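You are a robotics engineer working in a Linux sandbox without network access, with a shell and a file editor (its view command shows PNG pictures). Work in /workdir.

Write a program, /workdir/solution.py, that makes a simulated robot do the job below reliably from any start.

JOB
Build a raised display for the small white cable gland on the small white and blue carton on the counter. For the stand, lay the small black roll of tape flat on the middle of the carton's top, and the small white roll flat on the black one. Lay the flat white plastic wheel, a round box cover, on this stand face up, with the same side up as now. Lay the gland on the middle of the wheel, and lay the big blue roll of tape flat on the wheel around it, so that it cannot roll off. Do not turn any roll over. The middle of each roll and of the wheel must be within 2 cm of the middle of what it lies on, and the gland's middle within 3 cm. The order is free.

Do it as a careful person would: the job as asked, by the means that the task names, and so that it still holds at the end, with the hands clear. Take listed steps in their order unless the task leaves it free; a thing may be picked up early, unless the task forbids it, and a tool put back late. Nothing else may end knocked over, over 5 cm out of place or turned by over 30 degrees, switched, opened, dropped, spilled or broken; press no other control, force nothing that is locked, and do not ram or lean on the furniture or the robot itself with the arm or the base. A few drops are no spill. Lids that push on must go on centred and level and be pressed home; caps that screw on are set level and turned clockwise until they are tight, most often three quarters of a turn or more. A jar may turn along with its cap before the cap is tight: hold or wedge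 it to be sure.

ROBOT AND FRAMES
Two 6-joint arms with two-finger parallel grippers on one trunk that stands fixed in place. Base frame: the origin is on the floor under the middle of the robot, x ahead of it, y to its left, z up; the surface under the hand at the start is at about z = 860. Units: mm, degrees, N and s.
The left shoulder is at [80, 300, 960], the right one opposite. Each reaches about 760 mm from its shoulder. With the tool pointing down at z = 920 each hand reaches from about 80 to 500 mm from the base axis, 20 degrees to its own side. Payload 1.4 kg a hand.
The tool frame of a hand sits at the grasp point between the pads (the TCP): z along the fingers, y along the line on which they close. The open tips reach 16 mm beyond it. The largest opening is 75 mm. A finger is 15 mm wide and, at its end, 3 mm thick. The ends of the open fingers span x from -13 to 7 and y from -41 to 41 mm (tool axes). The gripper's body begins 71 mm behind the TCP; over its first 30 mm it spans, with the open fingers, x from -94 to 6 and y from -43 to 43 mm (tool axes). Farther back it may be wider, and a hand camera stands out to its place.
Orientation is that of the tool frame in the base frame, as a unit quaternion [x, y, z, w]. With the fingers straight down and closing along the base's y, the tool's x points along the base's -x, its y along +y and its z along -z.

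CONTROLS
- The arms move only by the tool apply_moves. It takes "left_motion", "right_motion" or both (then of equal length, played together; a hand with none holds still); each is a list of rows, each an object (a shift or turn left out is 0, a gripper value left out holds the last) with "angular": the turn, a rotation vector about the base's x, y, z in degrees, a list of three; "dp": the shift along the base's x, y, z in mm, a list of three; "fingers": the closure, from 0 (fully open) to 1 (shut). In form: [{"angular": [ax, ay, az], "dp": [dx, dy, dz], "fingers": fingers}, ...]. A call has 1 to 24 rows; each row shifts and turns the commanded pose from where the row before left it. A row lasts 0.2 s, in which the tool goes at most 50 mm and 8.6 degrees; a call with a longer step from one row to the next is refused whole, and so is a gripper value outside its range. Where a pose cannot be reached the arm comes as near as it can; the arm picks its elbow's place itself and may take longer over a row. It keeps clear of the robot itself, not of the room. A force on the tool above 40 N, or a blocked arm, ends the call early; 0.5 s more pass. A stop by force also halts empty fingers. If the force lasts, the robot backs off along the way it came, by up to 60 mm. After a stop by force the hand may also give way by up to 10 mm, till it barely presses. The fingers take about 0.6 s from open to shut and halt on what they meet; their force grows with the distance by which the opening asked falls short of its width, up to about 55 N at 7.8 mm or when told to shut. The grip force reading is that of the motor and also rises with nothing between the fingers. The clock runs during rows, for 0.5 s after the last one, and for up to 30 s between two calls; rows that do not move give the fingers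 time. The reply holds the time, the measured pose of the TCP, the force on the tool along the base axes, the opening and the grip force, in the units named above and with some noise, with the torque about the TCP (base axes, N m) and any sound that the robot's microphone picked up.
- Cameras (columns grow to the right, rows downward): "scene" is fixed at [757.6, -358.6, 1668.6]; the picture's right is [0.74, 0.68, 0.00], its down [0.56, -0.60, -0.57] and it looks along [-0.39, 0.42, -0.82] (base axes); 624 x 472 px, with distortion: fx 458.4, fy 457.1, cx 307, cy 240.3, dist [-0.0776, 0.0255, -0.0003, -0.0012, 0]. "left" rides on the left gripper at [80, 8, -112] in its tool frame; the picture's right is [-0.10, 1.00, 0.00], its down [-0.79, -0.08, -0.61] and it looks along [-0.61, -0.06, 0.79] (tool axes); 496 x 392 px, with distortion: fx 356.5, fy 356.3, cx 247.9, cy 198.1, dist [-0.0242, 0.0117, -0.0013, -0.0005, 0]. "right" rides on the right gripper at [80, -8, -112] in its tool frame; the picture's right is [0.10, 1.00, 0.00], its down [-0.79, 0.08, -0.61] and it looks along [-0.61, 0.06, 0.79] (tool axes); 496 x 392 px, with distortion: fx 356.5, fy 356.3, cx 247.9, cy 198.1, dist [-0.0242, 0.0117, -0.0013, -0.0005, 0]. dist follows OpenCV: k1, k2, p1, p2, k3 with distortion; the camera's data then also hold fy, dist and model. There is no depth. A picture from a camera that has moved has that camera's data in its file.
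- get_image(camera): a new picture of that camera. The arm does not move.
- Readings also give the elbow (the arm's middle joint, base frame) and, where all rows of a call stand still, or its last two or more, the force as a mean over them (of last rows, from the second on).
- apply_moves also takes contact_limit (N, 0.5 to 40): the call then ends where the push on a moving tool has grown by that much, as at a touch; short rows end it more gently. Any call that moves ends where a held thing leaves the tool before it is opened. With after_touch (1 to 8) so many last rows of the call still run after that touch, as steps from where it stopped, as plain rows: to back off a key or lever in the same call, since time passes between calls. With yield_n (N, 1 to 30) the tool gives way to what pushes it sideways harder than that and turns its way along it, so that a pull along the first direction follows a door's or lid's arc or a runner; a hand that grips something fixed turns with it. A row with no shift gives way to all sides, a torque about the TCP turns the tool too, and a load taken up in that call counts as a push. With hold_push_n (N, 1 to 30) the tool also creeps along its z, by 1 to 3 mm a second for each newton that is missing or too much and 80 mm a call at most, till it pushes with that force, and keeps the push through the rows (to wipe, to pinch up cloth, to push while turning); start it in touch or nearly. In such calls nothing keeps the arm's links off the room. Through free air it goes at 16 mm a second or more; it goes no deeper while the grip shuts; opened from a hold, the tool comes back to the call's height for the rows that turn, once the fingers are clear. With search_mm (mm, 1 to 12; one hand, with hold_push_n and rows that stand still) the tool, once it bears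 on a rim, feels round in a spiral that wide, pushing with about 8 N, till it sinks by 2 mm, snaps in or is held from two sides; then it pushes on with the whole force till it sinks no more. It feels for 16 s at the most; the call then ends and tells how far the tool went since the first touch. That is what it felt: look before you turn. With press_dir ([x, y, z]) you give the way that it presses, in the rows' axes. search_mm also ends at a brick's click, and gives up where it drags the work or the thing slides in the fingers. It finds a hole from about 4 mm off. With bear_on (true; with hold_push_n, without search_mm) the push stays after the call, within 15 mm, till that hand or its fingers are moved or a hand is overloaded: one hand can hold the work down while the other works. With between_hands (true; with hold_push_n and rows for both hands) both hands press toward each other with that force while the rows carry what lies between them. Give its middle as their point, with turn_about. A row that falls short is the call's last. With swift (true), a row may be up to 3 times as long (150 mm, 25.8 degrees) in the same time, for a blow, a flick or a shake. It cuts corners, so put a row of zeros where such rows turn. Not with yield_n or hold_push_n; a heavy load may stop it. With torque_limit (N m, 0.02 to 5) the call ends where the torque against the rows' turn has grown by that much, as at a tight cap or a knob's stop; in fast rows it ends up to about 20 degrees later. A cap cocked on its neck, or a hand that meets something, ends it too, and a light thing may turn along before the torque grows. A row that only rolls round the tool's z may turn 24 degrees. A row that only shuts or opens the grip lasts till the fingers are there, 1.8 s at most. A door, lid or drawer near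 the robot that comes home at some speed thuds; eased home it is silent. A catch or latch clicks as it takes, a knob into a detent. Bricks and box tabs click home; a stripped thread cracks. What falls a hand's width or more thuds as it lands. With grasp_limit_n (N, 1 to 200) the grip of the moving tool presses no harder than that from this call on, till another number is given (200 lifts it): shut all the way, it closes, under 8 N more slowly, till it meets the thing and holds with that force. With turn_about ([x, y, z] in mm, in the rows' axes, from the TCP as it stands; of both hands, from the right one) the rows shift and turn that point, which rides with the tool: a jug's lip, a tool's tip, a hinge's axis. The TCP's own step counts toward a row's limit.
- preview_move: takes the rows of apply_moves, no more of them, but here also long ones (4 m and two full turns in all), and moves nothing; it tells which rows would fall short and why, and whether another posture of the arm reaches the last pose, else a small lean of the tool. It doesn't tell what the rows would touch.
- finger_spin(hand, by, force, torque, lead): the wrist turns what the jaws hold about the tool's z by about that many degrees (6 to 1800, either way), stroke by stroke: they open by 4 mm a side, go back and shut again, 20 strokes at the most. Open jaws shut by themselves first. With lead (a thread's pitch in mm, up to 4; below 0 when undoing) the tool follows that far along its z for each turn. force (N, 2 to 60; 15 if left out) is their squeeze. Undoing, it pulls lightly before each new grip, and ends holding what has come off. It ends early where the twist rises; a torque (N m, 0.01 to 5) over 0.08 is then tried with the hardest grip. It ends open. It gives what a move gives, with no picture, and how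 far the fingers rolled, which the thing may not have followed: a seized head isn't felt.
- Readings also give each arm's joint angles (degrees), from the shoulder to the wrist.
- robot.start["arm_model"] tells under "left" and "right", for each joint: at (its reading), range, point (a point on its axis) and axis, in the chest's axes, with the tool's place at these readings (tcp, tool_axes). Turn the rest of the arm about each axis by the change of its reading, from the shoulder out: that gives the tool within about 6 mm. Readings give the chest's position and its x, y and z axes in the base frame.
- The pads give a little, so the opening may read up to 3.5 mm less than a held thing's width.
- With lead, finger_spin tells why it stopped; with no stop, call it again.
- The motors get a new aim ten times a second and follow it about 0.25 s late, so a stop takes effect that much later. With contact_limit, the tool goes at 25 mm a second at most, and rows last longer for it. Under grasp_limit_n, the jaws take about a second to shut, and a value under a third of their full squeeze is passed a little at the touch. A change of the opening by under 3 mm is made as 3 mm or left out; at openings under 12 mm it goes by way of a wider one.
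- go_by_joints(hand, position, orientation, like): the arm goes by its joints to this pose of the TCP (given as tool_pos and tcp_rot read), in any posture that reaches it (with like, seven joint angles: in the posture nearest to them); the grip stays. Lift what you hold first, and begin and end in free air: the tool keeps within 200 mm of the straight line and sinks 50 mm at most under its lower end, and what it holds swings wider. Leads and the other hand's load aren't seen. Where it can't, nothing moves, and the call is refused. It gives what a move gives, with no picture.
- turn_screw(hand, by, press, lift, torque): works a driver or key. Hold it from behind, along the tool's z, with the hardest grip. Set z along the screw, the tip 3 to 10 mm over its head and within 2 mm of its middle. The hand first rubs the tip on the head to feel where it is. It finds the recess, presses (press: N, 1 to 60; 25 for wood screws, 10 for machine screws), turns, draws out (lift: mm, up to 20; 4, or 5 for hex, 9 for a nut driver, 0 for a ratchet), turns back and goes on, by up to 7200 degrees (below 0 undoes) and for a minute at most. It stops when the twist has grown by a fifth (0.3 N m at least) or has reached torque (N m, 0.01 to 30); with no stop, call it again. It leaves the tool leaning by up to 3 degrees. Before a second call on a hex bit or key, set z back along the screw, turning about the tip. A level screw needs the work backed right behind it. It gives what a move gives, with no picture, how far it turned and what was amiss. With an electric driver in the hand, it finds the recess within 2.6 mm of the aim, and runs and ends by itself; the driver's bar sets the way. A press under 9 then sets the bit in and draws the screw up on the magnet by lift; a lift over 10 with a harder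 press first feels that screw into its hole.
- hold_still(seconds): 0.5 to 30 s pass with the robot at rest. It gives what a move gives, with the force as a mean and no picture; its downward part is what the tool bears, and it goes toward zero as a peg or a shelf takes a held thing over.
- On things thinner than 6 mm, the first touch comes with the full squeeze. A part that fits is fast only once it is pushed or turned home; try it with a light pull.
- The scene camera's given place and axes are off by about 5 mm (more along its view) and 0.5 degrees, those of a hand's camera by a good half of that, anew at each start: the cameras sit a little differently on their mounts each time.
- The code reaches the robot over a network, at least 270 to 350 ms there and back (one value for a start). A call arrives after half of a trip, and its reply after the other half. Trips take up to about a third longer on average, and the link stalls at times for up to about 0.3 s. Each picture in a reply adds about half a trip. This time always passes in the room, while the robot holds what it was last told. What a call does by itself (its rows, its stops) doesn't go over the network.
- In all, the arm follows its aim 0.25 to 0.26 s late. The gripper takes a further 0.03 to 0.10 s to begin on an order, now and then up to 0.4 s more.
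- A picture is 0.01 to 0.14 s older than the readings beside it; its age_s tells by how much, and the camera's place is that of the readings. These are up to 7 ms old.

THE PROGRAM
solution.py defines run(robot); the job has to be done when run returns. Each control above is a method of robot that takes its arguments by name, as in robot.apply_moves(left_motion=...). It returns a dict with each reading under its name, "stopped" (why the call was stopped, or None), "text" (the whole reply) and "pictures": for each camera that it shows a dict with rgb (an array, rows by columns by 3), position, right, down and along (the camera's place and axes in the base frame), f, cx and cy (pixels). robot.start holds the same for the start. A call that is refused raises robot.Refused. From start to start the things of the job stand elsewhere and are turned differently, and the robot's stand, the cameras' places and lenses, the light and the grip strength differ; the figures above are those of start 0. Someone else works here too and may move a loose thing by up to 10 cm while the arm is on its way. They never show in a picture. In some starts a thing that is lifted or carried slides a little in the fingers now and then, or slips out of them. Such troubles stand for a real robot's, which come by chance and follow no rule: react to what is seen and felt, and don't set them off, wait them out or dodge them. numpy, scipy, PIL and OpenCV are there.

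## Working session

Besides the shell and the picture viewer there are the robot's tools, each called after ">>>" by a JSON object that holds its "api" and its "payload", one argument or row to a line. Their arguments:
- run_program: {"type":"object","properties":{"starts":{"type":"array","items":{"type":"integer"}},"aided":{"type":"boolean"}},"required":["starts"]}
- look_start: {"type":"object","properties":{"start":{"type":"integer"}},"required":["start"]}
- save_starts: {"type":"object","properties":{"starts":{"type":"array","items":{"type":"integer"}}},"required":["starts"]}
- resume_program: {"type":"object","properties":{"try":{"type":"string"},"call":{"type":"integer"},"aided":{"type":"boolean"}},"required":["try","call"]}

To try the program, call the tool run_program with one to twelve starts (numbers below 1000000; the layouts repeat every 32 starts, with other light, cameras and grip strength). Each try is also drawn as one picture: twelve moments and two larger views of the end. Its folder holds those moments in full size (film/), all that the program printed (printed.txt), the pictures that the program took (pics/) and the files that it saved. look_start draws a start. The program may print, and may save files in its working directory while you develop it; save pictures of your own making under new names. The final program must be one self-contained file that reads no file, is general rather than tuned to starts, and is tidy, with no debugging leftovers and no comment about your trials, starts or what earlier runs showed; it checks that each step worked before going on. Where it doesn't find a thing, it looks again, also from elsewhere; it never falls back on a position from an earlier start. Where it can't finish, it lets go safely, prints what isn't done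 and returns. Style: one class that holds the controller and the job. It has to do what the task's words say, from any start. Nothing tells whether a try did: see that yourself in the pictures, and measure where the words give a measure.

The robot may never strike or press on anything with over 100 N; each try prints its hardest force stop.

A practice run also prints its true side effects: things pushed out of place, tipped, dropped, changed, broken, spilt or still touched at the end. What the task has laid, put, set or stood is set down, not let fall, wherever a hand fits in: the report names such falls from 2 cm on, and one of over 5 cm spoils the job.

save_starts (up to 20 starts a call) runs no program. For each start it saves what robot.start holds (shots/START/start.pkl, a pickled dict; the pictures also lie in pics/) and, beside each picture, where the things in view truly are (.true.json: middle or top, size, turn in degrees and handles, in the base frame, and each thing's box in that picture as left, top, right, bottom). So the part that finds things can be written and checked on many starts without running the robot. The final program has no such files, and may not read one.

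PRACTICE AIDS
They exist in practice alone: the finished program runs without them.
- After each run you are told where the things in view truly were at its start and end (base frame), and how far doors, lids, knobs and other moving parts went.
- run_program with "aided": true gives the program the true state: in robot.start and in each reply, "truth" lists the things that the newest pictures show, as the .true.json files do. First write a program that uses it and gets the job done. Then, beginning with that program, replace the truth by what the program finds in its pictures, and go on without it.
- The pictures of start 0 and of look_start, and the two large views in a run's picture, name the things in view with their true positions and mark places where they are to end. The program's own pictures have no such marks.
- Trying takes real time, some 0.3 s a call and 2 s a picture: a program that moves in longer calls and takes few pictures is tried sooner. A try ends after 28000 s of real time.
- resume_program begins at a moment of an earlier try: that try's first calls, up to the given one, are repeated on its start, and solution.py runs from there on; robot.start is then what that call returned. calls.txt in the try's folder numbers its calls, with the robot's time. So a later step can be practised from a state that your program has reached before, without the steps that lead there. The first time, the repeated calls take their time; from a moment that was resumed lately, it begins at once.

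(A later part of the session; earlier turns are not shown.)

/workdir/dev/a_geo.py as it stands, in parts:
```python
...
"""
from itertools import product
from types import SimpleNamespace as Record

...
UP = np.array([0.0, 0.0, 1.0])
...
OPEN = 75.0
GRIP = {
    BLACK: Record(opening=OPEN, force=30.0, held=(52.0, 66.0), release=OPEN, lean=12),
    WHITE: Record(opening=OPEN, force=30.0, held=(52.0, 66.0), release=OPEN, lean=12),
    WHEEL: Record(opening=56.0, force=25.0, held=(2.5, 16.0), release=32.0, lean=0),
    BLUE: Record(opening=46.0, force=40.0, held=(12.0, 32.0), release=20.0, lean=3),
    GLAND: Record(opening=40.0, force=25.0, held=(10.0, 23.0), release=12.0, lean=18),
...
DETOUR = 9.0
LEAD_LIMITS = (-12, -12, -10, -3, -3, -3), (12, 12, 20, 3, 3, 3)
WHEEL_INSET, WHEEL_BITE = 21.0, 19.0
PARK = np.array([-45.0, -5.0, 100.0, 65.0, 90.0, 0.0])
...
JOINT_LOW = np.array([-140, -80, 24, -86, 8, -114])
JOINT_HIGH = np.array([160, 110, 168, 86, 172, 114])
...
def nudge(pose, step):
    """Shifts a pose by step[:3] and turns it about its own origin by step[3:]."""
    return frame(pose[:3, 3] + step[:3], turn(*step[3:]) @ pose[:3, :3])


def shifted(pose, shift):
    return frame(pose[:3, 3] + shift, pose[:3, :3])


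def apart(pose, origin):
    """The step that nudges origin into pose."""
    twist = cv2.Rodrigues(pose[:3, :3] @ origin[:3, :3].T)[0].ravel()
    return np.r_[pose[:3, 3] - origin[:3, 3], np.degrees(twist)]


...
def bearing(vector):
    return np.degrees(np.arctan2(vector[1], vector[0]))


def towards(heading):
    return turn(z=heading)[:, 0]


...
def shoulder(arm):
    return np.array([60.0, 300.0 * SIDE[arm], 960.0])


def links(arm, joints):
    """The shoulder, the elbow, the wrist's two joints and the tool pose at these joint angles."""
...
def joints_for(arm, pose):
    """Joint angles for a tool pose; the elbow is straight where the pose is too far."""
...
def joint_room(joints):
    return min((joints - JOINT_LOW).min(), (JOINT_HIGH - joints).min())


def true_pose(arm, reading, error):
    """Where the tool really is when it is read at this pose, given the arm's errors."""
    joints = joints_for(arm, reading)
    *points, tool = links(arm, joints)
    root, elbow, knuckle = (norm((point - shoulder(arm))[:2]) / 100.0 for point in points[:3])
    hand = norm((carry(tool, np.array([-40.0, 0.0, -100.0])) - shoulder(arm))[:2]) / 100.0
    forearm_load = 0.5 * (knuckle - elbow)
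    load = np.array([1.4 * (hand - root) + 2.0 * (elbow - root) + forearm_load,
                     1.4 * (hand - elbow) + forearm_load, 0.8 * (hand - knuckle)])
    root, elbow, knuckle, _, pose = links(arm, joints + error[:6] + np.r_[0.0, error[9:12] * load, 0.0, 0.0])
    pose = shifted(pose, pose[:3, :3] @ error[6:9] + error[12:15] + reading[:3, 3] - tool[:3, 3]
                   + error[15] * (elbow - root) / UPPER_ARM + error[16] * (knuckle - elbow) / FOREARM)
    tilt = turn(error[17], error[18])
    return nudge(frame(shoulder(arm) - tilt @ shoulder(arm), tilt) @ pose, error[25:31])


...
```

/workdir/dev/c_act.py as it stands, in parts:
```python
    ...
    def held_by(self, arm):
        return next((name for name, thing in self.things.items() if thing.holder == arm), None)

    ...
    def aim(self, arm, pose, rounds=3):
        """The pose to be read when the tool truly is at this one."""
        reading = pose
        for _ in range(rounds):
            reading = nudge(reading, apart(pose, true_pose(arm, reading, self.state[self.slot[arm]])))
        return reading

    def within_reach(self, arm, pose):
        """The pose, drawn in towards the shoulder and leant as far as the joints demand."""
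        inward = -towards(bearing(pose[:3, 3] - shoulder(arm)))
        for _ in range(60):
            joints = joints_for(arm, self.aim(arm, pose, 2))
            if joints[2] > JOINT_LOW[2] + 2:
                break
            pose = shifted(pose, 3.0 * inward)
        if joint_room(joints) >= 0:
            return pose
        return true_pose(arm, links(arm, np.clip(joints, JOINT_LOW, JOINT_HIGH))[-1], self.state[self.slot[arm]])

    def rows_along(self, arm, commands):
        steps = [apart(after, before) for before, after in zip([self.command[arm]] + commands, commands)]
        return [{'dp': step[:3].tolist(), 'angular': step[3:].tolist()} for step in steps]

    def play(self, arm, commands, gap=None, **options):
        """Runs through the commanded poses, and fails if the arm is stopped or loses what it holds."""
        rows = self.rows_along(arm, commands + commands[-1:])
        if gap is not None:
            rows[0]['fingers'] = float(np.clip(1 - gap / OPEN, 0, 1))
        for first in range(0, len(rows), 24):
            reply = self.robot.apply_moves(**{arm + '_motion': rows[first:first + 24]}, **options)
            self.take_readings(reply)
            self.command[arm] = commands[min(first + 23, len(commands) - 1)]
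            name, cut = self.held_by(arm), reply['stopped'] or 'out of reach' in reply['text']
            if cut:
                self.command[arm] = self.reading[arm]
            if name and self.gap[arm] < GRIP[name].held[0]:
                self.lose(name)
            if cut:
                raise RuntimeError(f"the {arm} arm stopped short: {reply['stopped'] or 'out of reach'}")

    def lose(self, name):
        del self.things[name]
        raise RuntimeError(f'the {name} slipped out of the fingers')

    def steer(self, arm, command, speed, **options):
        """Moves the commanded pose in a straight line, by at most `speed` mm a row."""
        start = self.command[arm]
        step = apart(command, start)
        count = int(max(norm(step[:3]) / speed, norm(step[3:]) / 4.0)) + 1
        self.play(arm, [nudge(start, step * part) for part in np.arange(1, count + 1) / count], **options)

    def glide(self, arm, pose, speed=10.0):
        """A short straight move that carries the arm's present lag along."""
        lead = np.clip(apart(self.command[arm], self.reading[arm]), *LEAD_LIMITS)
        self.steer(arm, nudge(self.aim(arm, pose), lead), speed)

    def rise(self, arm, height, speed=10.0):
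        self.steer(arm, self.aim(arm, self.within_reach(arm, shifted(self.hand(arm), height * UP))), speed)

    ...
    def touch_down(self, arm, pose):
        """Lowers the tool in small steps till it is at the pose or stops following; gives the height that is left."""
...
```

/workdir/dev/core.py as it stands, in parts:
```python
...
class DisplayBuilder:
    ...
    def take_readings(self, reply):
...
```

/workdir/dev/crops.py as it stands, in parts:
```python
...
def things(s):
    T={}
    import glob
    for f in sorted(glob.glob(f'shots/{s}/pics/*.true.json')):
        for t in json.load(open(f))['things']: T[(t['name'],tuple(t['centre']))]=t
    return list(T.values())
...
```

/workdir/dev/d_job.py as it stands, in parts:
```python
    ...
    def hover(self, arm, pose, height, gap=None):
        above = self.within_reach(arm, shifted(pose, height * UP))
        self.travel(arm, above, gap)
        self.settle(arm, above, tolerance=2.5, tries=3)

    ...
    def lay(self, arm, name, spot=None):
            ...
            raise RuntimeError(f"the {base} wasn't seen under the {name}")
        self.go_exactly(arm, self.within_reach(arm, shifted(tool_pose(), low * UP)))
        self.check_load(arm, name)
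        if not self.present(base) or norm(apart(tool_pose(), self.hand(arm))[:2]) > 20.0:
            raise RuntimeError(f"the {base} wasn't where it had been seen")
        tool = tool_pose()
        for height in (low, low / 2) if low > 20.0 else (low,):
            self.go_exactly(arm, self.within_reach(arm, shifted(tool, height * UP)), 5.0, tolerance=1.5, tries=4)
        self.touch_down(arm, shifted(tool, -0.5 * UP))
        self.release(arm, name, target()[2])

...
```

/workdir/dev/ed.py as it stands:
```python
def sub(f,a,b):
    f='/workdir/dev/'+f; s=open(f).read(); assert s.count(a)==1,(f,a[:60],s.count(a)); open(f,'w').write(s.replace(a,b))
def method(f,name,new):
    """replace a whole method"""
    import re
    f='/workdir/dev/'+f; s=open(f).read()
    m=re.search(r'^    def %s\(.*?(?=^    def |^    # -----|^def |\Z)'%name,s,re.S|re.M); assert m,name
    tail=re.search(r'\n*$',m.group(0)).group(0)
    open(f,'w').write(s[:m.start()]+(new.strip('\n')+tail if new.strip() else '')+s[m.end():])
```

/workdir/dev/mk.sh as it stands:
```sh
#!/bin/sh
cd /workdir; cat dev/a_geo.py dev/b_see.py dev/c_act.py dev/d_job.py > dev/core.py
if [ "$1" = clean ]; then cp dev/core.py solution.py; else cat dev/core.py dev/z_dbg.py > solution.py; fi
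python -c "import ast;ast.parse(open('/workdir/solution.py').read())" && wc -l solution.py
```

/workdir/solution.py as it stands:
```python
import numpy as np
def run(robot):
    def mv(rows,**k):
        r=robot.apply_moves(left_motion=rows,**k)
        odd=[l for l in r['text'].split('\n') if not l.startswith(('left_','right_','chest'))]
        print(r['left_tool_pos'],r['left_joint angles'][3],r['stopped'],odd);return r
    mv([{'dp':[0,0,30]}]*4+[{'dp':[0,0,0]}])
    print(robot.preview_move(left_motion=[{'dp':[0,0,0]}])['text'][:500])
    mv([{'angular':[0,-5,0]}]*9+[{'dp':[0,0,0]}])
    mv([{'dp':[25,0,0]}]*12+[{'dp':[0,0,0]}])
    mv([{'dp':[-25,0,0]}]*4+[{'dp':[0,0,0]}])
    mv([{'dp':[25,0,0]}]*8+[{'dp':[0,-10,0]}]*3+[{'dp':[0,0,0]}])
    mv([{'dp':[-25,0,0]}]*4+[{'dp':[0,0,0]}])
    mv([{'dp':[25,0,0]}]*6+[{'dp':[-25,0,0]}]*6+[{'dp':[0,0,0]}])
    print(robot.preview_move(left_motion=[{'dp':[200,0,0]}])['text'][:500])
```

```bash
cd /workdir/dev; python - <<'E'
from ed import *
sub('a_geo.py','''from itertools import product
''','''import re
from itertools import product
''')
sub('a_geo.py','''LEAD_LIMITS = (-12, -12, -10, -3, -3, -3), (12, 12, 20, 3, 3, 3)
''','''# How far a command may lead the arm: in all, and more than it did when a correction began.
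MOST_LEAD = np.array([16.0, 16.0, 22.0, 4.0, 4.0, 4.0])
MORE_LEAD = np.array([12.0, 12.0, 15.0, 3.0, 3.0, 3.0])
''')
sub('a_geo.py','''def true_pose(arm, reading, error):''','''def drawn_in(arm, pose, elbow):
    """The pose, drawn in towards the shoulder till the elbow's angle is at least this."""
    inward = -towards(bearing(pose[:3, 3] - shoulder(arm)))
    for _ in range(200):
        if joints_for(arm, pose)[2] >= elbow:
            break
        pose = shifted(pose, inward)
    return pose


def true_pose(arm, reading, error):''')
method('c_act.py','within_reach','''
    def within_reach(self, arm, pose):
        """The pose, drawn in towards the shoulder and leant as far as the joints demand."""
        reading = self.aim(arm, pose)
        if joint_room(joints_for(arm, reading)) > 2:
            return pose
        joints = np.clip(joints_for(arm, drawn_in(arm, reading, JOINT_LOW[2] + 2)), JOINT_LOW, JOINT_HIGH)
        return true_pose(arm, links(arm, joints)[-1], self.state[self.slot[arm]])
''')
method('c_act.py','play','''
    def play(self, arm, commands, gap=None, **options):
        """Runs through the commanded poses, and fails if the arm is stopped or loses what it holds."""
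        commands = [drawn_in(arm, command, JOINT_LOW[2] - 5) for command in commands + commands[-1:]]
        for first in range(0, len(commands), 24):
            part = commands[first:first + 24]
            rows, path = self.rows_along(arm, part), [self.command[arm]] + part
            if gap is not None:
                rows[0]['fingers'] = float(np.clip(1 - gap / OPEN, 0, 1))
            reply = self.robot.apply_moves(**{arm + '_motion': rows}, **options)
            self.take_readings(reply)
            self.command[arm], trouble = part[-1], reply['stopped']
            short = re.search(r'out of reach.*?row (\\d+).*?short by ([\\d.]+) mm', reply['text'])
            if short:
                asked = path[int(short[1])]
                back = apart(path[int(short[1]) - 1], asked)
                self.command[arm] = nudge(asked, back * min(float(short[2]) / (norm(back[:3]) + 1e-6), 1.0))
                trouble = trouble or norm(apart(commands[-1], self.command[arm])) > 6.0 and 'out of reach'
            if reply['stopped']:
                self.command[arm] = self.reading[arm]
            name = self.held_by(arm)
            if name and self.gap[arm] < GRIP[name].held[0]:
                del self.things[name]
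                raise RuntimeError(f'the {name} slipped out of the fingers')
            if trouble:
                raise RuntimeError(f'the {arm} arm stopped short: {trouble}')
''')
method('c_act.py','lose','')
sub('c_act.py',"np.clip(apart(self.command[arm], self.reading[arm]), *LEAD_LIMITS)","np.clip(apart(self.command[arm], self.reading[arm]), -MOST_LEAD, MOST_LEAD)")
method('c_act.py','settle','''
    def settle(self, arm, pose, tolerance=1.2, tries=6):
        """Works against the joints' friction till the tool is at the pose; gives the distance that is left."""
        goal, before = self.aim(arm, pose), None
        first = apart(self.command[arm], goal)
        for attempt in range(tries + 1):
            error = apart(goal, self.reading[arm])
            if attempt == tries or (abs(error[:3]).max() < tolerance and norm(error[3:]) < tolerance):
                return norm(error[:3])
            stuck = before is not None and norm(error - before) < 0.3 * norm(error)
            lead = apart(self.command[arm], goal) + (1.3 if stuck else 0.75) * error
            command = nudge(goal, np.clip(np.clip(lead, first - MORE_LEAD, first + MORE_LEAD), -MOST_LEAD, MOST_LEAD))
            if joint_room(joints_for(arm, drawn_in(arm, command, JOINT_LOW[2]))) < -4:
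                return norm(error[:3])
            self.steer(arm, command, 6.0)
            before = error
''')
sub('d_job.py','''        self.touch_down(arm, shifted(tool, -0.5 * UP))
''','''        if self.touch_down(arm, shifted(tool, -0.5 * UP)) > 12.0:
            self.rise(arm, 20.0, 6.0)
            raise RuntimeError(f'the {name} met something on its way down')
''')
E
./mk.sh
```

```text
1443 solution.py
```

>>> {"api": "run_program", "payload": {
  "starts": [13,14,15,16,17,18,20,21],
  "aided": true
}}

```text
start 13: the program ran to its end; ended at 539 s after 299 calls; force stops 0; side effects: none; picture: runs/016_start13/film.png
truly, at the start (base frame, mm): insulating tape middle [427.0, 125.0, 869.0], turned 127.0 degrees; network plug box middle [572.0, 138.0, 890.0], turned 148.0 degrees; insulating tape middle [432.0, 231.0, 869.0], turned -99.0 degrees; white junction box cover middle [470.0, -70.0, 863.0], turned -90.0 degrees; cable gland middle [618.0, 250.0, 870.0], turned -91.0 degrees; masking tape middle [670.0, -158.0, 872.0], turned 158.0 degrees; gland nut middle [588.0, 251.0, 868.0], turned -91.0 degrees; left cupboard left door middle [421.0, 393.0, 448.0], turned to 0.0 degrees (shut 0.0, open 95.0)
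truly, at the end (base frame, mm): insulating tape middle [576.0, 137.0, 929.0], turned 135.0 degrees; network plug box middle [572.0, 138.0, 890.0], turned 148.0 degrees; white junction box cover middle [575.0, 139.0, 961.0], turned -45.0 degrees; cable gland middle [584.0, 134.0, 974.0], turned -108.0 degrees; masking tape middle [575.0, 138.0, 977.0], turned -155.0 degrees
truly, parts that move: left cupboard left door turns from 0 (shut) to 95 (open) degrees: 0 at the start, 0 to 0 on the way, 0 at the end; remote all views button slides from 0 (shut) to 2 (open) mm: -0 at the start, -0 to -0 on the way, -0 at the end; remote view button slides from 0 (shut) to 2 (open) mm: -0 at the start, -0 to -0 on the way, -0 at the end; remote power button slides from 0 (shut) to 2 (open) mm: -0 at the start, -0 to -0 on the way, -0 at the end; remote rewind button slides from 0 (shut) to 1 (open) mm: -0 at the start, -0 to -0 on the way, -0 at the end; remote minus button slides from 0 (shut) to 1 (open) mm: -0 at the start, -0 to -0 on the way, -0 at the end; remote seven button slides from 0 (shut) to 1 (open) mm: -0 at the start, -0 to -0 on the way, -0 at the end; remote four button slides from 0 (shut) to 1 (open) mm: -0 at the start, -0 to -0 on the way, -0 at the end
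Done. Off the middle: black roll 4 mm, white roll 1 mm, wheel 3 mm, blue roll 1 mm, gland 3 mm.
end t538 calls 299 cpu 36

start 14: the program ran to its end; ended at 591 s after 294 calls; force stops 0; side effects: none; picture: runs/016_start14/film.png
truly, at the start (base frame, mm): insulating tape middle [426.0, 86.0, 869.0], turned 27.0 degrees; network plug box middle [651.0, 47.0, 890.0], turned 54.0 degrees; insulating tape middle [443.0, 246.0, 869.0], turned -43.0 degrees; white junction box cover middle [470.0, -120.0, 863.0], turned -90.0 degrees; cable gland middle [618.0, 200.0, 870.0], turned -91.0 degrees; masking tape middle [701.0, -279.0, 872.0], turned -138.0 degrees; remote minus button middle [562.0, -392.0, 882.0], slid to -0.0 (shut 0.0, open 1.0); remote forward button middle [549.0, -417.0, 882.0], slid to -0.0 (shut 0.0, open 1.0); remote zero button middle [562.0, -404.0, 882.0], slid to -0.0 (shut 0.0, open 1.0); remote seven button middle [575.0, -392.0, 882.0], slid to -0.0 (shut 0.0, open 1.0); remote plus button middle [562.0, -417.0, 882.0], slid to -0.0 (shut 0.0, open 1.0); remote eight button middle [575.0, -405.0, 882.0], slid to -0.0 (shut 0.0, open 1.0); remote four button middle [588.0, -392.0, 882.0], slid to -0.0 (shut 0.0, open 1.0); remote nine button middle [575.0, -418.0, 882.0], slid to -0.0 (shut 0.0, open 1.0); gland nut middle [588.0, 201.0, 868.0], turned -91.0 degrees; remote five button middle [588.0, -405.0, 882.0], slid to -0.0 (shut 0.0, open 1.0)
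truly, at the end (base frame, mm): network plug box middle [651.0, 47.0, 890.0], turned 54.0 degrees; white junction box cover middle [654.0, 47.0, 961.0], turned -60.0 degrees; cable gland middle [662.0, 41.0, 975.0], turned -114.0 degrees; masking tape middle [653.0, 47.0, 977.0], turned -95.0 degrees; remote forward button middle [549.0, -417.0, 882.0], slid to -0.0 (shut 0.0, open 1.0); remote plus button middle [562.0, -417.0, 882.0], slid to -0.0 (shut 0.0, open 1.0); remote zero button middle [562.0, -404.0, 882.0], slid to -0.0 (shut 0.0, open 1.0); remote minus button middle [562.0, -392.0, 882.0], slid to -0.0 (shut 0.0, open 1.0); remote nine button middle [575.0, -418.0, 882.0], slid to -0.0 (shut 0.0, open 1.0); remote eight button middle [575.0, -405.0, 882.0], slid to -0.0 (shut 0.0, open 1.0); remote seven button middle [575.0, -392.0, 882.0], slid to -0.0 (shut 0.0, open 1.0); remote six button middle [588.0, -418.0, 882.0], slid to -0.0 (shut 0.0, open 1.0); remote five button middle [588.0, -405.0, 882.0], slid to -0.0 (shut 0.0, open 1.0); remote four button middle [588.0, -392.0, 882.0], slid to -0.0 (shut 0.0, open 1.0); remote three button middle [601.0, -419.0, 882.0], slid to -0.0 (shut 0.0, open 1.0); remote two button middle [601.0, -406.0, 882.0], slid to -0.0 (shut 0.0, open 1.0)
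truly, parts that move: remote minus button slides from 0 (shut) to 1 (open) mm: -0 at the start, -0 to -0 on the way, -0 at the end; remote forward button slides from 0 (shut) to 1 (open) mm: -0 at the start, -0 to -0 on the way, -0 at the end; remote zero button slides from 0 (shut) to 1 (open) mm: -0 at the start, -0 to -0 on the way, -0 at the end; remote seven button slides from 0 (shut) to 1 (open) mm: -0 at the start, -0 to -0 on the way, -0 at the end; remote plus button slides from 0 (shut) to 1 (open) mm: -0 at the start, -0 to -0 on the way, -0 at the end; remote eight button slides from 0 (shut) to 1 (open) mm: -0 at the start, -0 to -0 on the way, -0 at the end; remote four button slides from 0 (shut) to 1 (open) mm: -0 at the start, -0 to -0 on the way, -0 at the end; remote nine button slides from 0 (shut) to 1 (open) mm: -0 at the start, -0 to -0 on the way, -0 at the end
Done. Off the middle: black roll 3 mm, white roll 2 mm, wheel 3 mm, blue roll 2 mm, gland 4 mm.
end t591 calls 294 cpu 55

start 15: the program ran to its end; ended at 530 s after 272 calls; force stops 0; side effects: none; picture: runs/016_start15/film.png
truly, at the start (base frame, mm): insulating tape middle [470.0, 72.0, 869.0], turned -75.0 degrees; network plug box middle [606.0, 3.0, 890.0], turned 15.0 degrees; insulating tape middle [537.0, 264.0, 869.0], turned 73.0 degrees; white junction box cover middle [470.0, -120.0, 863.0], turned -90.0 degrees; cable gland middle [618.0, 200.0, 870.0], turned -91.0 degrees; masking tape middle [616.0, -262.0, 872.0], turned 160.0 degrees; remote rewind button middle [549.0, -391.0, 882.0], slid to -0.0 (shut 0.0, open 1.0); remote play button middle [549.0, -404.0, 882.0], slid to -0.0 (shut 0.0, open 1.0); remote minus button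 middle [562.0, -392.0, 882.0], slid to -0.0 (shut 0.0, open 1.0); remote forward button middle [549.0, -417.0, 882.0], slid to -0.0 (shut 0.0, open 1.0); remote zero button middle [562.0, -404.0, 882.0], slid to -0.0 (shut 0.0, open 1.0); remote seven button middle [575.0, -392.0, 882.0], slid to -0.0 (shut 0.0, open 1.0); remote plus button middle [562.0, -417.0, 882.0], slid to -0.0 (shut 0.0, open 1.0); remote eight button middle [575.0, -405.0, 882.0], slid to -0.0 (shut 0.0, open 1.0); remote four button middle [588.0, -392.0, 882.0], slid to -0.0 (shut 0.0, open 1.0); remote nine button middle [575.0, -418.0, 882.0], slid to -0.0 (shut 0.0, open 1.0)
truly, at the end (base frame, mm): insulating tape middle [607.0, 2.0, 929.0], turned -84.0 degrees; network plug box middle [606.0, 3.0, 890.0], turned 15.0 degrees; white junction box cover middle [611.0, 3.0, 961.0], turned -62.0 degrees; cable gland middle [616.0, -5.0, 974.0], turned -120.0 degrees; masking tape middle [606.0, 2.0, 977.0], turned 164.0 degrees; remote forward button middle [549.0, -417.0, 882.0], slid to -0.0 (shut 0.0, open 1.0); remote play button middle [549.0, -404.0, 882.0], slid to -0.0 (shut 0.0, open 1.0); remote rewind button middle [549.0, -391.0, 882.0], slid to -0.0 (shut 0.0, open 1.0); remote plus button middle [562.0, -417.0, 882.0], slid to -0.0 (shut 0.0, open 1.0); remote zero button middle [562.0, -404.0, 882.0], slid to -0.0 (shut 0.0, open 1.0); remote minus button middle [562.0, -392.0, 882.0], slid to -0.0 (shut 0.0, open 1.0); remote nine button middle [575.0, -418.0, 882.0], slid to -0.0 (shut 0.0, open 1.0); remote eight button middle [575.0, -405.0, 882.0], slid to -0.0 (shut 0.0, open 1.0); remote seven button middle [575.0, -392.0, 882.0], slid to -0.0 (shut 0.0, open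 1.0); remote six button middle [588.0, -418.0, 882.0], slid to -0.0 (shut 0.0, open 1.0); remote five button middle [588.0, -405.0, 882.0], slid to -0.0 (shut 0.0, open 1.0)
truly, parts that move: remote rewind button slides from 0 (shut) to 1 (open) mm: -0 at the start, -0 to -0 on the way, -0 at the end; remote play button slides from 0 (shut) to 1 (open) mm: -0 at the start, -0 to -0 on the way, -0 at the end; remote minus button slides from 0 (shut) to 1 (open) mm: -0 at the start, -0 to -0 on the way, -0 at the end; remote forward button slides from 0 (shut) to 1 (open) mm: -0 at the start, -0 to -0 on the way, -0 at the end; remote zero button slides from 0 (shut) to 1 (open) mm: -0 at the start, -0 to -0 on the way, -0 at the end; remote seven button slides from 0 (shut) to 1 (open) mm: -0 at the start, -0 to -0 on the way, -0 at the end; remote plus button slides from 0 (shut) to 1 (open) mm: -0 at the start, -0 to -0 on the way, -0 at the end; remote eight button slides from 0 (shut) to 1 (open) mm: -0 at the start, -0 to -0 on the way, -0 at the end
Setback: the black roll wasn't where it had been seen.
Done. Off the middle: black roll 1 mm, white roll 3 mm, wheel 2 mm, blue roll 3 mm, gland 4 mm.
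end t529 calls 272 cpu 45

start 16: the program ran to its end; ended at 493 s after 236 calls; force stops 0; side effects: none; picture: runs/016_start16/film.png
truly, at the start (base frame, mm): insulating tape middle [373.0, 42.0, 869.0], turned 126.0 degrees; network plug box middle [564.0, 14.0, 890.0], turned 6.0 degrees; insulating tape middle [403.0, 153.0, 869.0], turned -44.0 degrees; white junction box cover middle [420.0, -120.0, 863.0], turned -90.0 degrees; cable gland middle [568.0, 200.0, 870.0], turned -91.0 degrees; masking tape middle [664.0, -215.0, 872.0], turned -33.0 degrees; remote rewind button middle [499.0, -391.0, 882.0], slid to -0.0 (shut 0.0, open 1.0); remote play button middle [499.0, -404.0, 882.0], slid to -0.0 (shut 0.0, open 1.0); remote minus button middle [512.0, -392.0, 882.0], slid to -0.0 (shut 0.0, open 1.0); remote forward button middle [499.0, -417.0, 882.0], slid to -0.0 (shut 0.0, open 1.0); remote zero button middle [512.0, -404.0, 882.0], slid to -0.0 (shut 0.0, open 1.0); remote seven button middle [525.0, -392.0, 882.0], slid to -0.0 (shut 0.0, open 1.0); remote plus button middle [512.0, -417.0, 882.0], slid to -0.0 (shut 0.0, open 1.0); remote eight button middle [525.0, -405.0, 882.0], slid to -0.0 (shut 0.0, open 1.0); remote four button middle [538.0, -392.0, 882.0], slid to -0.0 (shut 0.0, open 1.0); gland nut middle [538.0, 201.0, 868.0], turned -91.0 degrees
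truly, at the end (base frame, mm): network plug box middle [564.0, 14.0, 890.0], turned 6.0 degrees; white junction box cover middle [567.0, 14.0, 961.0], turned -60.0 degrees; cable gland middle [575.0, 8.0, 975.0], turned -121.0 degrees; masking tape middle [565.0, 13.0, 977.0], turned -18.0 degrees; remote forward button middle [499.0, -417.0, 882.0], slid to -0.0 (shut 0.0, open 1.0); remote play button middle [499.0, -404.0, 882.0], slid to -0.0 (shut 0.0, open 1.0); remote rewind button middle [499.0, -391.0, 882.0], slid to -0.0 (shut 0.0, open 1.0); remote plus button middle [512.0, -417.0, 882.0], slid to -0.0 (shut 0.0, open 1.0); remote zero button middle [512.0, -404.0, 882.0], slid to -0.0 (shut 0.0, open 1.0); remote minus button middle [512.0, -392.0, 882.0], slid to -0.0 (shut 0.0, open 1.0); remote nine button middle [525.0, -418.0, 882.0], slid to -0.0 (shut 0.0, open 1.0); remote eight button middle [525.0, -405.0, 882.0], slid to -0.0 (shut 0.0, open 1.0); remote seven button middle [525.0, -392.0, 882.0], slid to -0.0 (shut 0.0, open 1.0); remote six button middle [538.0, -418.0, 882.0], slid to -0.0 (shut 0.0, open 1.0); remote five button middle [538.0, -405.0, 882.0], slid to -0.0 (shut 0.0, open 1.0); remote four button middle [538.0, -392.0, 882.0], slid to -0.0 (shut 0.0, open 1.0)
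truly, parts that move: remote rewind button slides from 0 (shut) to 1 (open) mm: -0 at the start, -0 to -0 on the way, -0 at the end; remote play button slides from 0 (shut) to 1 (open) mm: -0 at the start, -0 to -0 on the way, -0 at the end; remote minus button slides from 0 (shut) to 1 (open) mm: -0 at the start, -0 to -0 on the way, -0 at the end; remote forward button slides from 0 (shut) to 1 (open) mm: -0 at the start, -0 to -0 on the way, -0 at the end; remote zero button slides from 0 (shut) to 1 (open) mm: -0 at the start, -0 to -0 on the way, -0 at the end; remote seven button slides from 0 (shut) to 1 (open) mm: -0 at the start, -0 to -0 on the way, -0 at the end; remote plus button slides from 0 (shut) to 1 (open) mm: -0 at the start, -0 to -0 on the way, -0 at the end; remote eight button slides from 0 (shut) to 1 (open) mm: -0 at the start, -0 to -0 on the way, -0 at the end
Done. Off the middle: black roll 3 mm, white roll 5 mm, wheel 1 mm, blue roll 1 mm, gland 3 mm.
end t493 calls 236 cpu 51

start 17: the program ran to its end; ended at 513 s after 279 calls; force stops 0; side effects: none; picture: runs/016_start17/film.png
truly, at the start (base frame, mm): insulating tape middle [412.0, 170.0, 869.0], turned -173.0 degrees; network plug box middle [525.0, 120.0, 890.0], turned -79.0 degrees; insulating tape middle [453.0, 300.0, 869.0], turned 167.0 degrees; white junction box cover middle [420.0, -70.0, 863.0], turned -90.0 degrees; cable gland middle [568.0, 250.0, 870.0], turned -91.0 degrees; masking tape middle [574.0, -219.0, 872.0], turned -149.0 degrees; remote rewind button middle [499.0, -341.0, 882.0], slid to -0.0 (shut 0.0, open 1.0); remote play button middle [499.0, -354.0, 882.0], slid to -0.0 (shut 0.0, open 1.0); remote forward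 button middle [499.0, -367.0, 882.0], slid to -0.0 (shut 0.0, open 1.0); remote minus button middle [512.0, -342.0, 882.0], slid to -0.0 (shut 0.0, open 1.0); remote zero button middle [512.0, -354.0, 882.0], slid to -0.0 (shut 0.0, open 1.0); remote plus button middle [512.0, -367.0, 882.0], slid to -0.0 (shut 0.0, open 1.0); remote seven button middle [525.0, -342.0, 882.0], slid to -0.0 (shut 0.0, open 1.0); remote eight button middle [525.0, -355.0, 882.0], slid to -0.0 (shut 0.0, open 1.0); remote nine button middle [525.0, -368.0, 882.0], slid to -0.0 (shut 0.0, open 1.0); gland nut middle [538.0, 251.0, 868.0], turned -91.0 degrees
truly, at the end (base frame, mm): insulating tape middle [526.0, 118.0, 929.0], turned -173.0 degrees; network plug box middle [525.0, 120.0, 890.0], turned -79.0 degrees; white junction box cover middle [529.0, 121.0, 961.0], turned -49.0 degrees; cable gland middle [539.0, 120.0, 974.0], turned -111.0 degrees; masking tape middle [530.0, 125.0, 977.0], turned -105.0 degrees; remote forward button middle [499.0, -367.0, 882.0], slid to -0.0 (shut 0.0, open 1.0); remote play button middle [499.0, -354.0, 882.0], slid to -0.0 (shut 0.0, open 1.0); remote plus button middle [512.0, -367.0, 882.0], slid to -0.0 (shut 0.0, open 1.0); remote rewind button middle [499.0, -341.0, 882.0], slid to -0.0 (shut 0.0, open 1.0); remote zero button middle [512.0, -354.0, 882.0], slid to -0.0 (shut 0.0, open 1.0); remote nine button middle [525.0, -368.0, 882.0], slid to -0.0 (shut 0.0, open 1.0); remote minus button middle [512.0, -342.0, 882.0], slid to -0.0 (shut 0.0, open 1.0); remote eight button middle [525.0, -355.0, 882.0], slid to -0.0 (shut 0.0, open 1.0); remote six button middle [538.0, -368.0, 882.0], slid to -0.0 (shut 0.0, open 1.0);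 remote seven button middle [525.0, -342.0, 882.0], slid to -0.0 (shut 0.0, open 1.0); remote five button middle [538.0, -355.0, 882.0], slid to -0.0 (shut 0.0, open 1.0)
truly, parts that move: remote rewind button slides from 0 (shut) to 1 (open) mm: -0 at the start, -0 to -0 on the way, -0 at the end; remote play button slides from 0 (shut) to 1 (open) mm: -0 at the start, -0 to -0 on the way, -0 at the end; remote forward button slides from 0 (shut) to 1 (open) mm: -0 at the start, -0 to -0 on the way, -0 at the end; remote minus button slides from 0 (shut) to 1 (open) mm: -0 at the start, -0 to -0 on the way, -0 at the end; remote zero button slides from 0 (shut) to 1 (open) mm: -0 at the start, -0 to -0 on the way, -0 at the end; remote plus button slides from 0 (shut) to 1 (open) mm: -0 at the start, -0 to -0 on the way, -0 at the end; remote seven button slides from 0 (shut) to 1 (open) mm: -0 at the start, -0 to -0 on the way, -0 at the end; remote eight button slides from 0 (shut) to 1 (open) mm: -0 at the start, -0 to -0 on the way, -0 at the end
Setback: the white roll slipped out of the fingers.
Done. Off the middle: black roll 2 mm, white roll 3 mm, wheel 4 mm, blue roll 3 mm, gland 3 mm.
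end t512 calls 279 cpu 48

start 18: the program ran to its end; ended at 589 s after 303 calls; force stops 0; side effects: none; picture: runs/016_start18/film.png
truly, at the start (base frame, mm): insulating tape middle [485.0, 132.0, 869.0], turned -49.0 degrees; network plug box middle [670.0, 17.0, 890.0], turned 19.0 degrees; insulating tape middle [498.0, 305.0, 869.0], turned 150.0 degrees; white junction box cover middle [470.0, -70.0, 863.0], turned -90.0 degrees; cable gland middle [618.0, 250.0, 870.0], turned -91.0 degrees; masking tape middle [619.0, -218.0, 872.0], turned 56.0 degrees; remote rewind button middle [549.0, -341.0, 882.0], slid to -0.0 (shut 0.0, open 1.0); remote play button middle [549.0, -354.0, 882.0], slid to -0.0 (shut 0.0, open 1.0); remote forward button middle [549.0, -367.0, 882.0], slid to -0.0 (shut 0.0, open 1.0); remote minus button middle [562.0, -342.0, 882.0], slid to -0.0 (shut 0.0, open 1.0); remote zero button middle [562.0, -354.0, 882.0], slid to -0.0 (shut 0.0, open 1.0); remote plus button middle [562.0, -367.0, 882.0], slid to -0.0 (shut 0.0, open 1.0); remote seven button middle [575.0, -342.0, 882.0], slid to -0.0 (shut 0.0, open 1.0); remote eight button middle [575.0, -355.0, 882.0], slid to -0.0 (shut 0.0, open 1.0); remote nine button middle [575.0, -368.0, 882.0], slid to -0.0 (shut 0.0, open 1.0); remote four button middle [588.0, -342.0, 882.0], slid to -0.0 (shut 0.0, open 1.0)
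truly, at the end (base frame, mm): insulating tape middle [676.0, 13.0, 929.0], turned -52.0 degrees; network plug box middle [670.0, 17.0, 890.0], turned 19.0 degrees; white junction box cover middle [669.0, 18.0, 961.0], turned -68.0 degrees; cable gland middle [680.0, 12.0, 974.0], turned -116.0 degrees; masking tape middle [671.0, 17.0, 977.0], turned 85.0 degrees; remote forward button middle [549.0, -367.0, 882.0], slid to -0.0 (shut 0.0, open 1.0); remote play button middle [549.0, -354.0, 882.0], slid to -0.0 (shut 0.0, open 1.0); remote plus button middle [562.0, -367.0, 882.0], slid to -0.0 (shut 0.0, open 1.0); remote rewind button middle [549.0, -341.0, 882.0], slid to -0.0 (shut 0.0, open 1.0); remote zero button middle [562.0, -354.0, 882.0], slid to -0.0 (shut 0.0, open 1.0); remote nine button middle [575.0, -368.0, 882.0], slid to -0.0 (shut 0.0, open 1.0); remote minus button middle [562.0, -342.0, 882.0], slid to -0.0 (shut 0.0, open 1.0); remote eight button middle [575.0, -355.0, 882.0], slid to -0.0 (shut 0.0, open 1.0); remote six button middle [588.0, -368.0, 882.0], slid to -0.0 (shut 0.0, open 1.0); remote seven button middle [575.0, -342.0, 882.0], slid to -0.0 (shut 0.0, open 1.0); remote five button middle [588.0, -355.0, 882.0], slid to -0.0 (shut 0.0, open 1.0)
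truly, parts that move: remote rewind button slides from 0 (shut) to 1 (open) mm: -0 at the start, -0 to -0 on the way, -0 at the end; remote play button slides from 0 (shut) to 1 (open) mm: -0 at the start, -0 to -0 on the way, -0 at the end; remote forward button slides from 0 (shut) to 1 (open) mm: -0 at the start, -0 to -0 on the way, -0 at the end; remote minus button slides from 0 (shut) to 1 (open) mm: -0 at the start, -0 to -0 on the way, -0 at the end; remote zero button slides from 0 (shut) to 1 (open) mm: -0 at the start, -0 to -0 on the way, -0 at the end; remote plus button slides from 0 (shut) to 1 (open) mm: -0 at the start, -0 to -0 on the way, -0 at the end; remote seven button slides from 0 (shut) to 1 (open) mm: -0 at the start, -0 to -0 on the way, -0 at the end; remote eight button slides from 0 (shut) to 1 (open) mm: -0 at the start, -0 to -0 on the way, -0 at the end
Done. Off the middle: black roll 8 mm, white roll 3 mm, wheel 6 mm, blue roll 2 mm, gland 5 mm.
end t588 calls 303 cpu 54

start 20: the program ran to its end; ended at 519 s after 270 calls; force stops 0; side effects: none; picture: runs/016_start20/film.png
truly, at the start (base frame, mm): insulating tape middle [429.0, 6.0, 869.0], turned -162.0 degrees; network plug box middle [622.0, -32.0, 890.0], turned 23.0 degrees; insulating tape middle [432.0, 198.0, 869.0], turned 69.0 degrees; white junction box cover middle [420.0, -170.0, 863.0], turned -90.0 degrees; cable gland middle [568.0, 150.0, 870.0], turned -91.0 degrees; masking tape middle [668.0, -338.0, 872.0], turned -87.0 degrees; remote rewind button middle [499.0, -441.0, 882.0], slid to -0.0 (shut 0.0, open 1.0); remote minus button middle [512.0, -442.0, 882.0], slid to -0.0 (shut 0.0, open 1.0); remote play button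 middle [499.0, -454.0, 882.0], slid to -0.0 (shut 0.0, open 1.0); remote seven button middle [525.0, -442.0, 882.0], slid to -0.0 (shut 0.0, open 1.0); remote zero button middle [512.0, -454.0, 882.0], slid to -0.0 (shut 0.0, open 1.0); remote forward button middle [499.0, -467.0, 882.0], slid to -0.0 (shut 0.0, open 1.0); remote four button middle [538.0, -442.0, 882.0], slid to -0.0 (shut 0.0, open 1.0); remote eight button middle [525.0, -455.0, 882.0], slid to -0.0 (shut 0.0, open 1.0); remote plus button middle [512.0, -467.0, 882.0], slid to -0.0 (shut 0.0, open 1.0); gland nut middle [538.0, 151.0, 868.0], turned -91.0 degrees
truly, at the end (base frame, mm): insulating tape middle [628.0, -31.0, 929.0], turned -174.0 degrees; network plug box middle [622.0, -32.0, 890.0], turned 23.0 degrees; white junction box cover middle [625.0, -32.0, 961.0], turned -64.0 degrees; cable gland middle [633.0, -36.0, 974.0], turned -121.0 degrees; masking tape middle [624.0, -31.0, 977.0], turned -63.0 degrees; remote forward button middle [499.0, -467.0, 882.0], slid to -0.0 (shut 0.0, open 1.0); remote play button middle [499.0, -454.0, 882.0], slid to -0.0 (shut 0.0, open 1.0); remote rewind button middle [499.0, -441.0, 882.0], slid to -0.0 (shut 0.0, open 1.0); remote plus button middle [512.0, -467.0, 882.0], slid to -0.0 (shut 0.0, open 1.0); remote zero button middle [512.0, -454.0, 882.0], slid to -0.0 (shut 0.0, open 1.0); remote minus button middle [512.0, -442.0, 882.0], slid to -0.0 (shut 0.0, open 1.0); remote nine button middle [525.0, -468.0, 882.0], slid to -0.0 (shut 0.0, open 1.0); remote eight button middle [525.0, -455.0, 882.0], slid to -0.0 (shut 0.0, open 1.0); remote seven button middle [525.0, -442.0, 882.0], slid to -0.0 (shut 0.0, open 1.0); remote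 six button middle [538.0, -468.0, 882.0], slid to -0.0 (shut 0.0, open 1.0); remote five button middle [538.0, -455.0, 882.0], slid to -0.0 (shut 0.0, open 1.0)
truly, parts that move: remote rewind button slides from 0 (shut) to 1 (open) mm: -0 at the start, -0 to -0 on the way, -0 at the end; remote minus button slides from 0 (shut) to 1 (open) mm: -0 at the start, -0 to -0 on the way, -0 at the end; remote play button slides from 0 (shut) to 1 (open) mm: -0 at the start, -0 to -0 on the way, -0 at the end; remote seven button slides from 0 (shut) to 1 (open) mm: -0 at the start, -0 to -0 on the way, -0 at the end; remote zero button slides from 0 (shut) to 1 (open) mm: -0 at the start, -0 to -0 on the way, -0 at the end; remote forward button slides from 0 (shut) to 1 (open) mm: -0 at the start, -0 to -0 on the way, -0 at the end; remote four button slides from 0 (shut) to 1 (open) mm: -0 at the start, -0 to -0 on the way, -0 at the end; remote eight button slides from 0 (shut) to 1 (open) mm: -0 at the start, -0 to -0 on the way, -0 at the end
Done. Off the middle: black roll 5 mm, white roll 2 mm, wheel 1 mm, blue roll 1 mm, gland 2 mm.
end t518 calls 270 cpu 39

start 21: the program ran to its end; ended at 562 s after 314 calls; force stops 0; side effects: none; picture: runs/016_start21/film.png
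truly, at the start (base frame, mm): insulating tape middle [601.0, 6.0, 869.0], turned 46.0 degrees; network plug box middle [698.0, 104.0, 890.0], turned -88.0 degrees; insulating tape middle [478.0, 177.0, 869.0], turned 81.0 degrees; white junction box cover middle [520.0, -120.0, 863.0], turned -90.0 degrees; cable gland middle [668.0, 200.0, 870.0], turned -91.0 degrees; masking tape middle [707.0, -252.0, 872.0], turned 7.0 degrees; remote rewind button middle [599.0, -391.0, 882.0], slid to -0.0 (shut 0.0, open 1.0); remote play button middle [599.0, -404.0, 882.0], slid to -0.0 (shut 0.0, open 1.0); remote forward button middle [599.0, -417.0, 882.0], slid to -0.0 (shut 0.0, open 1.0); remote minus button middle [612.0, -392.0, 882.0], slid to -0.0 (shut 0.0, open 1.0); remote zero button middle [612.0, -404.0, 882.0], slid to -0.0 (shut 0.0, open 1.0); remote plus button middle [612.0, -417.0, 882.0], slid to -0.0 (shut 0.0, open 1.0); remote seven button middle [625.0, -392.0, 882.0], slid to -0.0 (shut 0.0, open 1.0); remote eight button middle [625.0, -405.0, 882.0], slid to -0.0 (shut 0.0, open 1.0); remote nine button middle [625.0, -418.0, 882.0], slid to -0.0 (shut 0.0, open 1.0); remote four button middle [638.0, -392.0, 882.0], slid to -0.0 (shut 0.0, open 1.0)
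truly, at the end (base frame, mm): insulating tape middle [703.0, 106.0, 929.0], turned 57.0 degrees; network plug box middle [698.0, 104.0, 890.0], turned -88.0 degrees; white junction box cover middle [700.0, 102.0, 961.0], turned -65.0 degrees; cable gland middle [709.0, 100.0, 974.0], turned -108.0 degrees; masking tape middle [700.0, 104.0, 977.0], turned 50.0 degrees; remote forward button middle [599.0, -417.0, 882.0], slid to -0.0 (shut 0.0, open 1.0); remote play button middle [599.0, -404.0, 882.0], slid to -0.0 (shut 0.0, open 1.0); remote rewind button middle [599.0, -391.0, 882.0], slid to -0.0 (shut 0.0, open 1.0); remote plus button middle [612.0, -417.0, 882.0], slid to -0.0 (shut 0.0, open 1.0); remote zero button middle [612.0, -404.0, 882.0], slid to -0.0 (shut 0.0, open 1.0); remote minus button middle [612.0, -392.0, 882.0], slid to -0.0 (shut 0.0, open 1.0); remote nine button middle [625.0, -418.0, 882.0], slid to -0.0 (shut 0.0, open 1.0); remote eight button middle [625.0, -405.0, 882.0], slid to -0.0 (shut 0.0, open 1.0); remote seven button middle [625.0, -392.0, 882.0], slid to -0.0 (shut 0.0, open 1.0); remote six button middle [638.0, -418.0, 882.0], slid to -0.0 (shut 0.0, open 1.0); remote five button middle [638.0, -405.0, 882.0], slid to -0.0 (shut 0.0, open 1.0)
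truly, parts that move: remote rewind button slides from 0 (shut) to 1 (open) mm: -0 at the start, -0 to -0 on the way, -0 at the end; remote play button slides from 0 (shut) to 1 (open) mm: -0 at the start, -0 to -0 on the way, -0 at the end; remote forward button slides from 0 (shut) to 1 (open) mm: -0 at the start, -0 to -0 on the way, -0 at the end; remote minus button slides from 0 (shut) to 1 (open) mm: -0 at the start, -0 to -0 on the way, -0 at the end; remote zero button slides from 0 (shut) to 1 (open) mm: -0 at the start, -0 to -0 on the way, -0 at the end; remote plus button slides from 0 (shut) to 1 (open) mm: -0 at the start, -0 to -0 on the way, -0 at the end; remote seven button slides from 0 (shut) to 1 (open) mm: -0 at the start, -0 to -0 on the way, -0 at the end; remote eight button slides from 0 (shut) to 1 (open) mm: -0 at the start, -0 to -0 on the way, -0 at the end
Done. Off the middle: black roll 5 mm, white roll 2 mm, wheel 3 mm, blue roll 0 mm, gland 2 mm.
end t562 calls 314 cpu 44
```

```bash
cd /workdir; ls runs | tail -9; dev/mk.sh; grep -c . solution.py; for r in runs/016_start{13,14,15,16,17,18,20,21}; do echo "$r: $(grep -c '!!' $r/detail.txt) odd; $(grep 'touch' $r/detail.txt | sed 's/.*touch n[0-9]* \[ *\([^ ]*\) *\([^ ]*\) *\([^ ]*\).*/\1,\2,\3/' | tr '\n' ' ')"; done
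```

```text
015_start6
016_start13
016_start14
016_start15
016_start16
016_start17
016_start18
016_start20
016_start21
1443 solution.py
1270
runs/016_start13: 0 odd; 3.,-0.8,0.8 0.8,-0.4,0.8 -0.2,-0.1,0.5 1.1,1.7,1.8 1.2,-0.4,0.9 1.,-0.1,0.8 
runs/016_start14: 0 odd; 2.7,-0.,0.3 1.,-0.6,0.5 0.3,0.4,2.3 1.9,2.2,1.7 1.9,-0.2,-0.2 0.2,-0.2,6.4 
runs/016_start15: 0 odd; 0.4,-0.9,0.4 1.9,-1.1,1.1 1.7,-0.2,0.4 1.2,1.2,0.1 1.3,-0.3,1. 
runs/016_start16: 0 odd; -0.3,0.4,0.5 2.8,-2.2,0.4 -0.3,-0.4,0.4 -0.2,0.3,0.3 0.2,-0.6,11.3 
runs/016_start17: 1 odd; 1.2,-0.2,1.1 2.6,-1.7,0.4 0.8,0.6,0.3 2.1,2.4,0.9 1.8,-0.3,1.1 
runs/016_start18: 0 odd; 4.9,-2.5,1.6 1.2,-0.2,0.5 -0.1,-0.5,0.5 1.6,0.8,1.3 1.3,-0.5,0.9 0.2,-0.6,2.2 
runs/016_start20: 0 odd; 3.6,1.7,0.8 1.7,-0.2,1.1 0.2,-0.2,-0.1 0.6,0.2,0.4 1.5,-0.5,1.6 
runs/016_start21: 0 odd; 3.5,-0.9,1.3 1.6,-0.1,1.1 0.4,-0.7,0.5 1.8,1.1,1.3 0.2,0.,0.2 0.2,0.7,-1.8 
```

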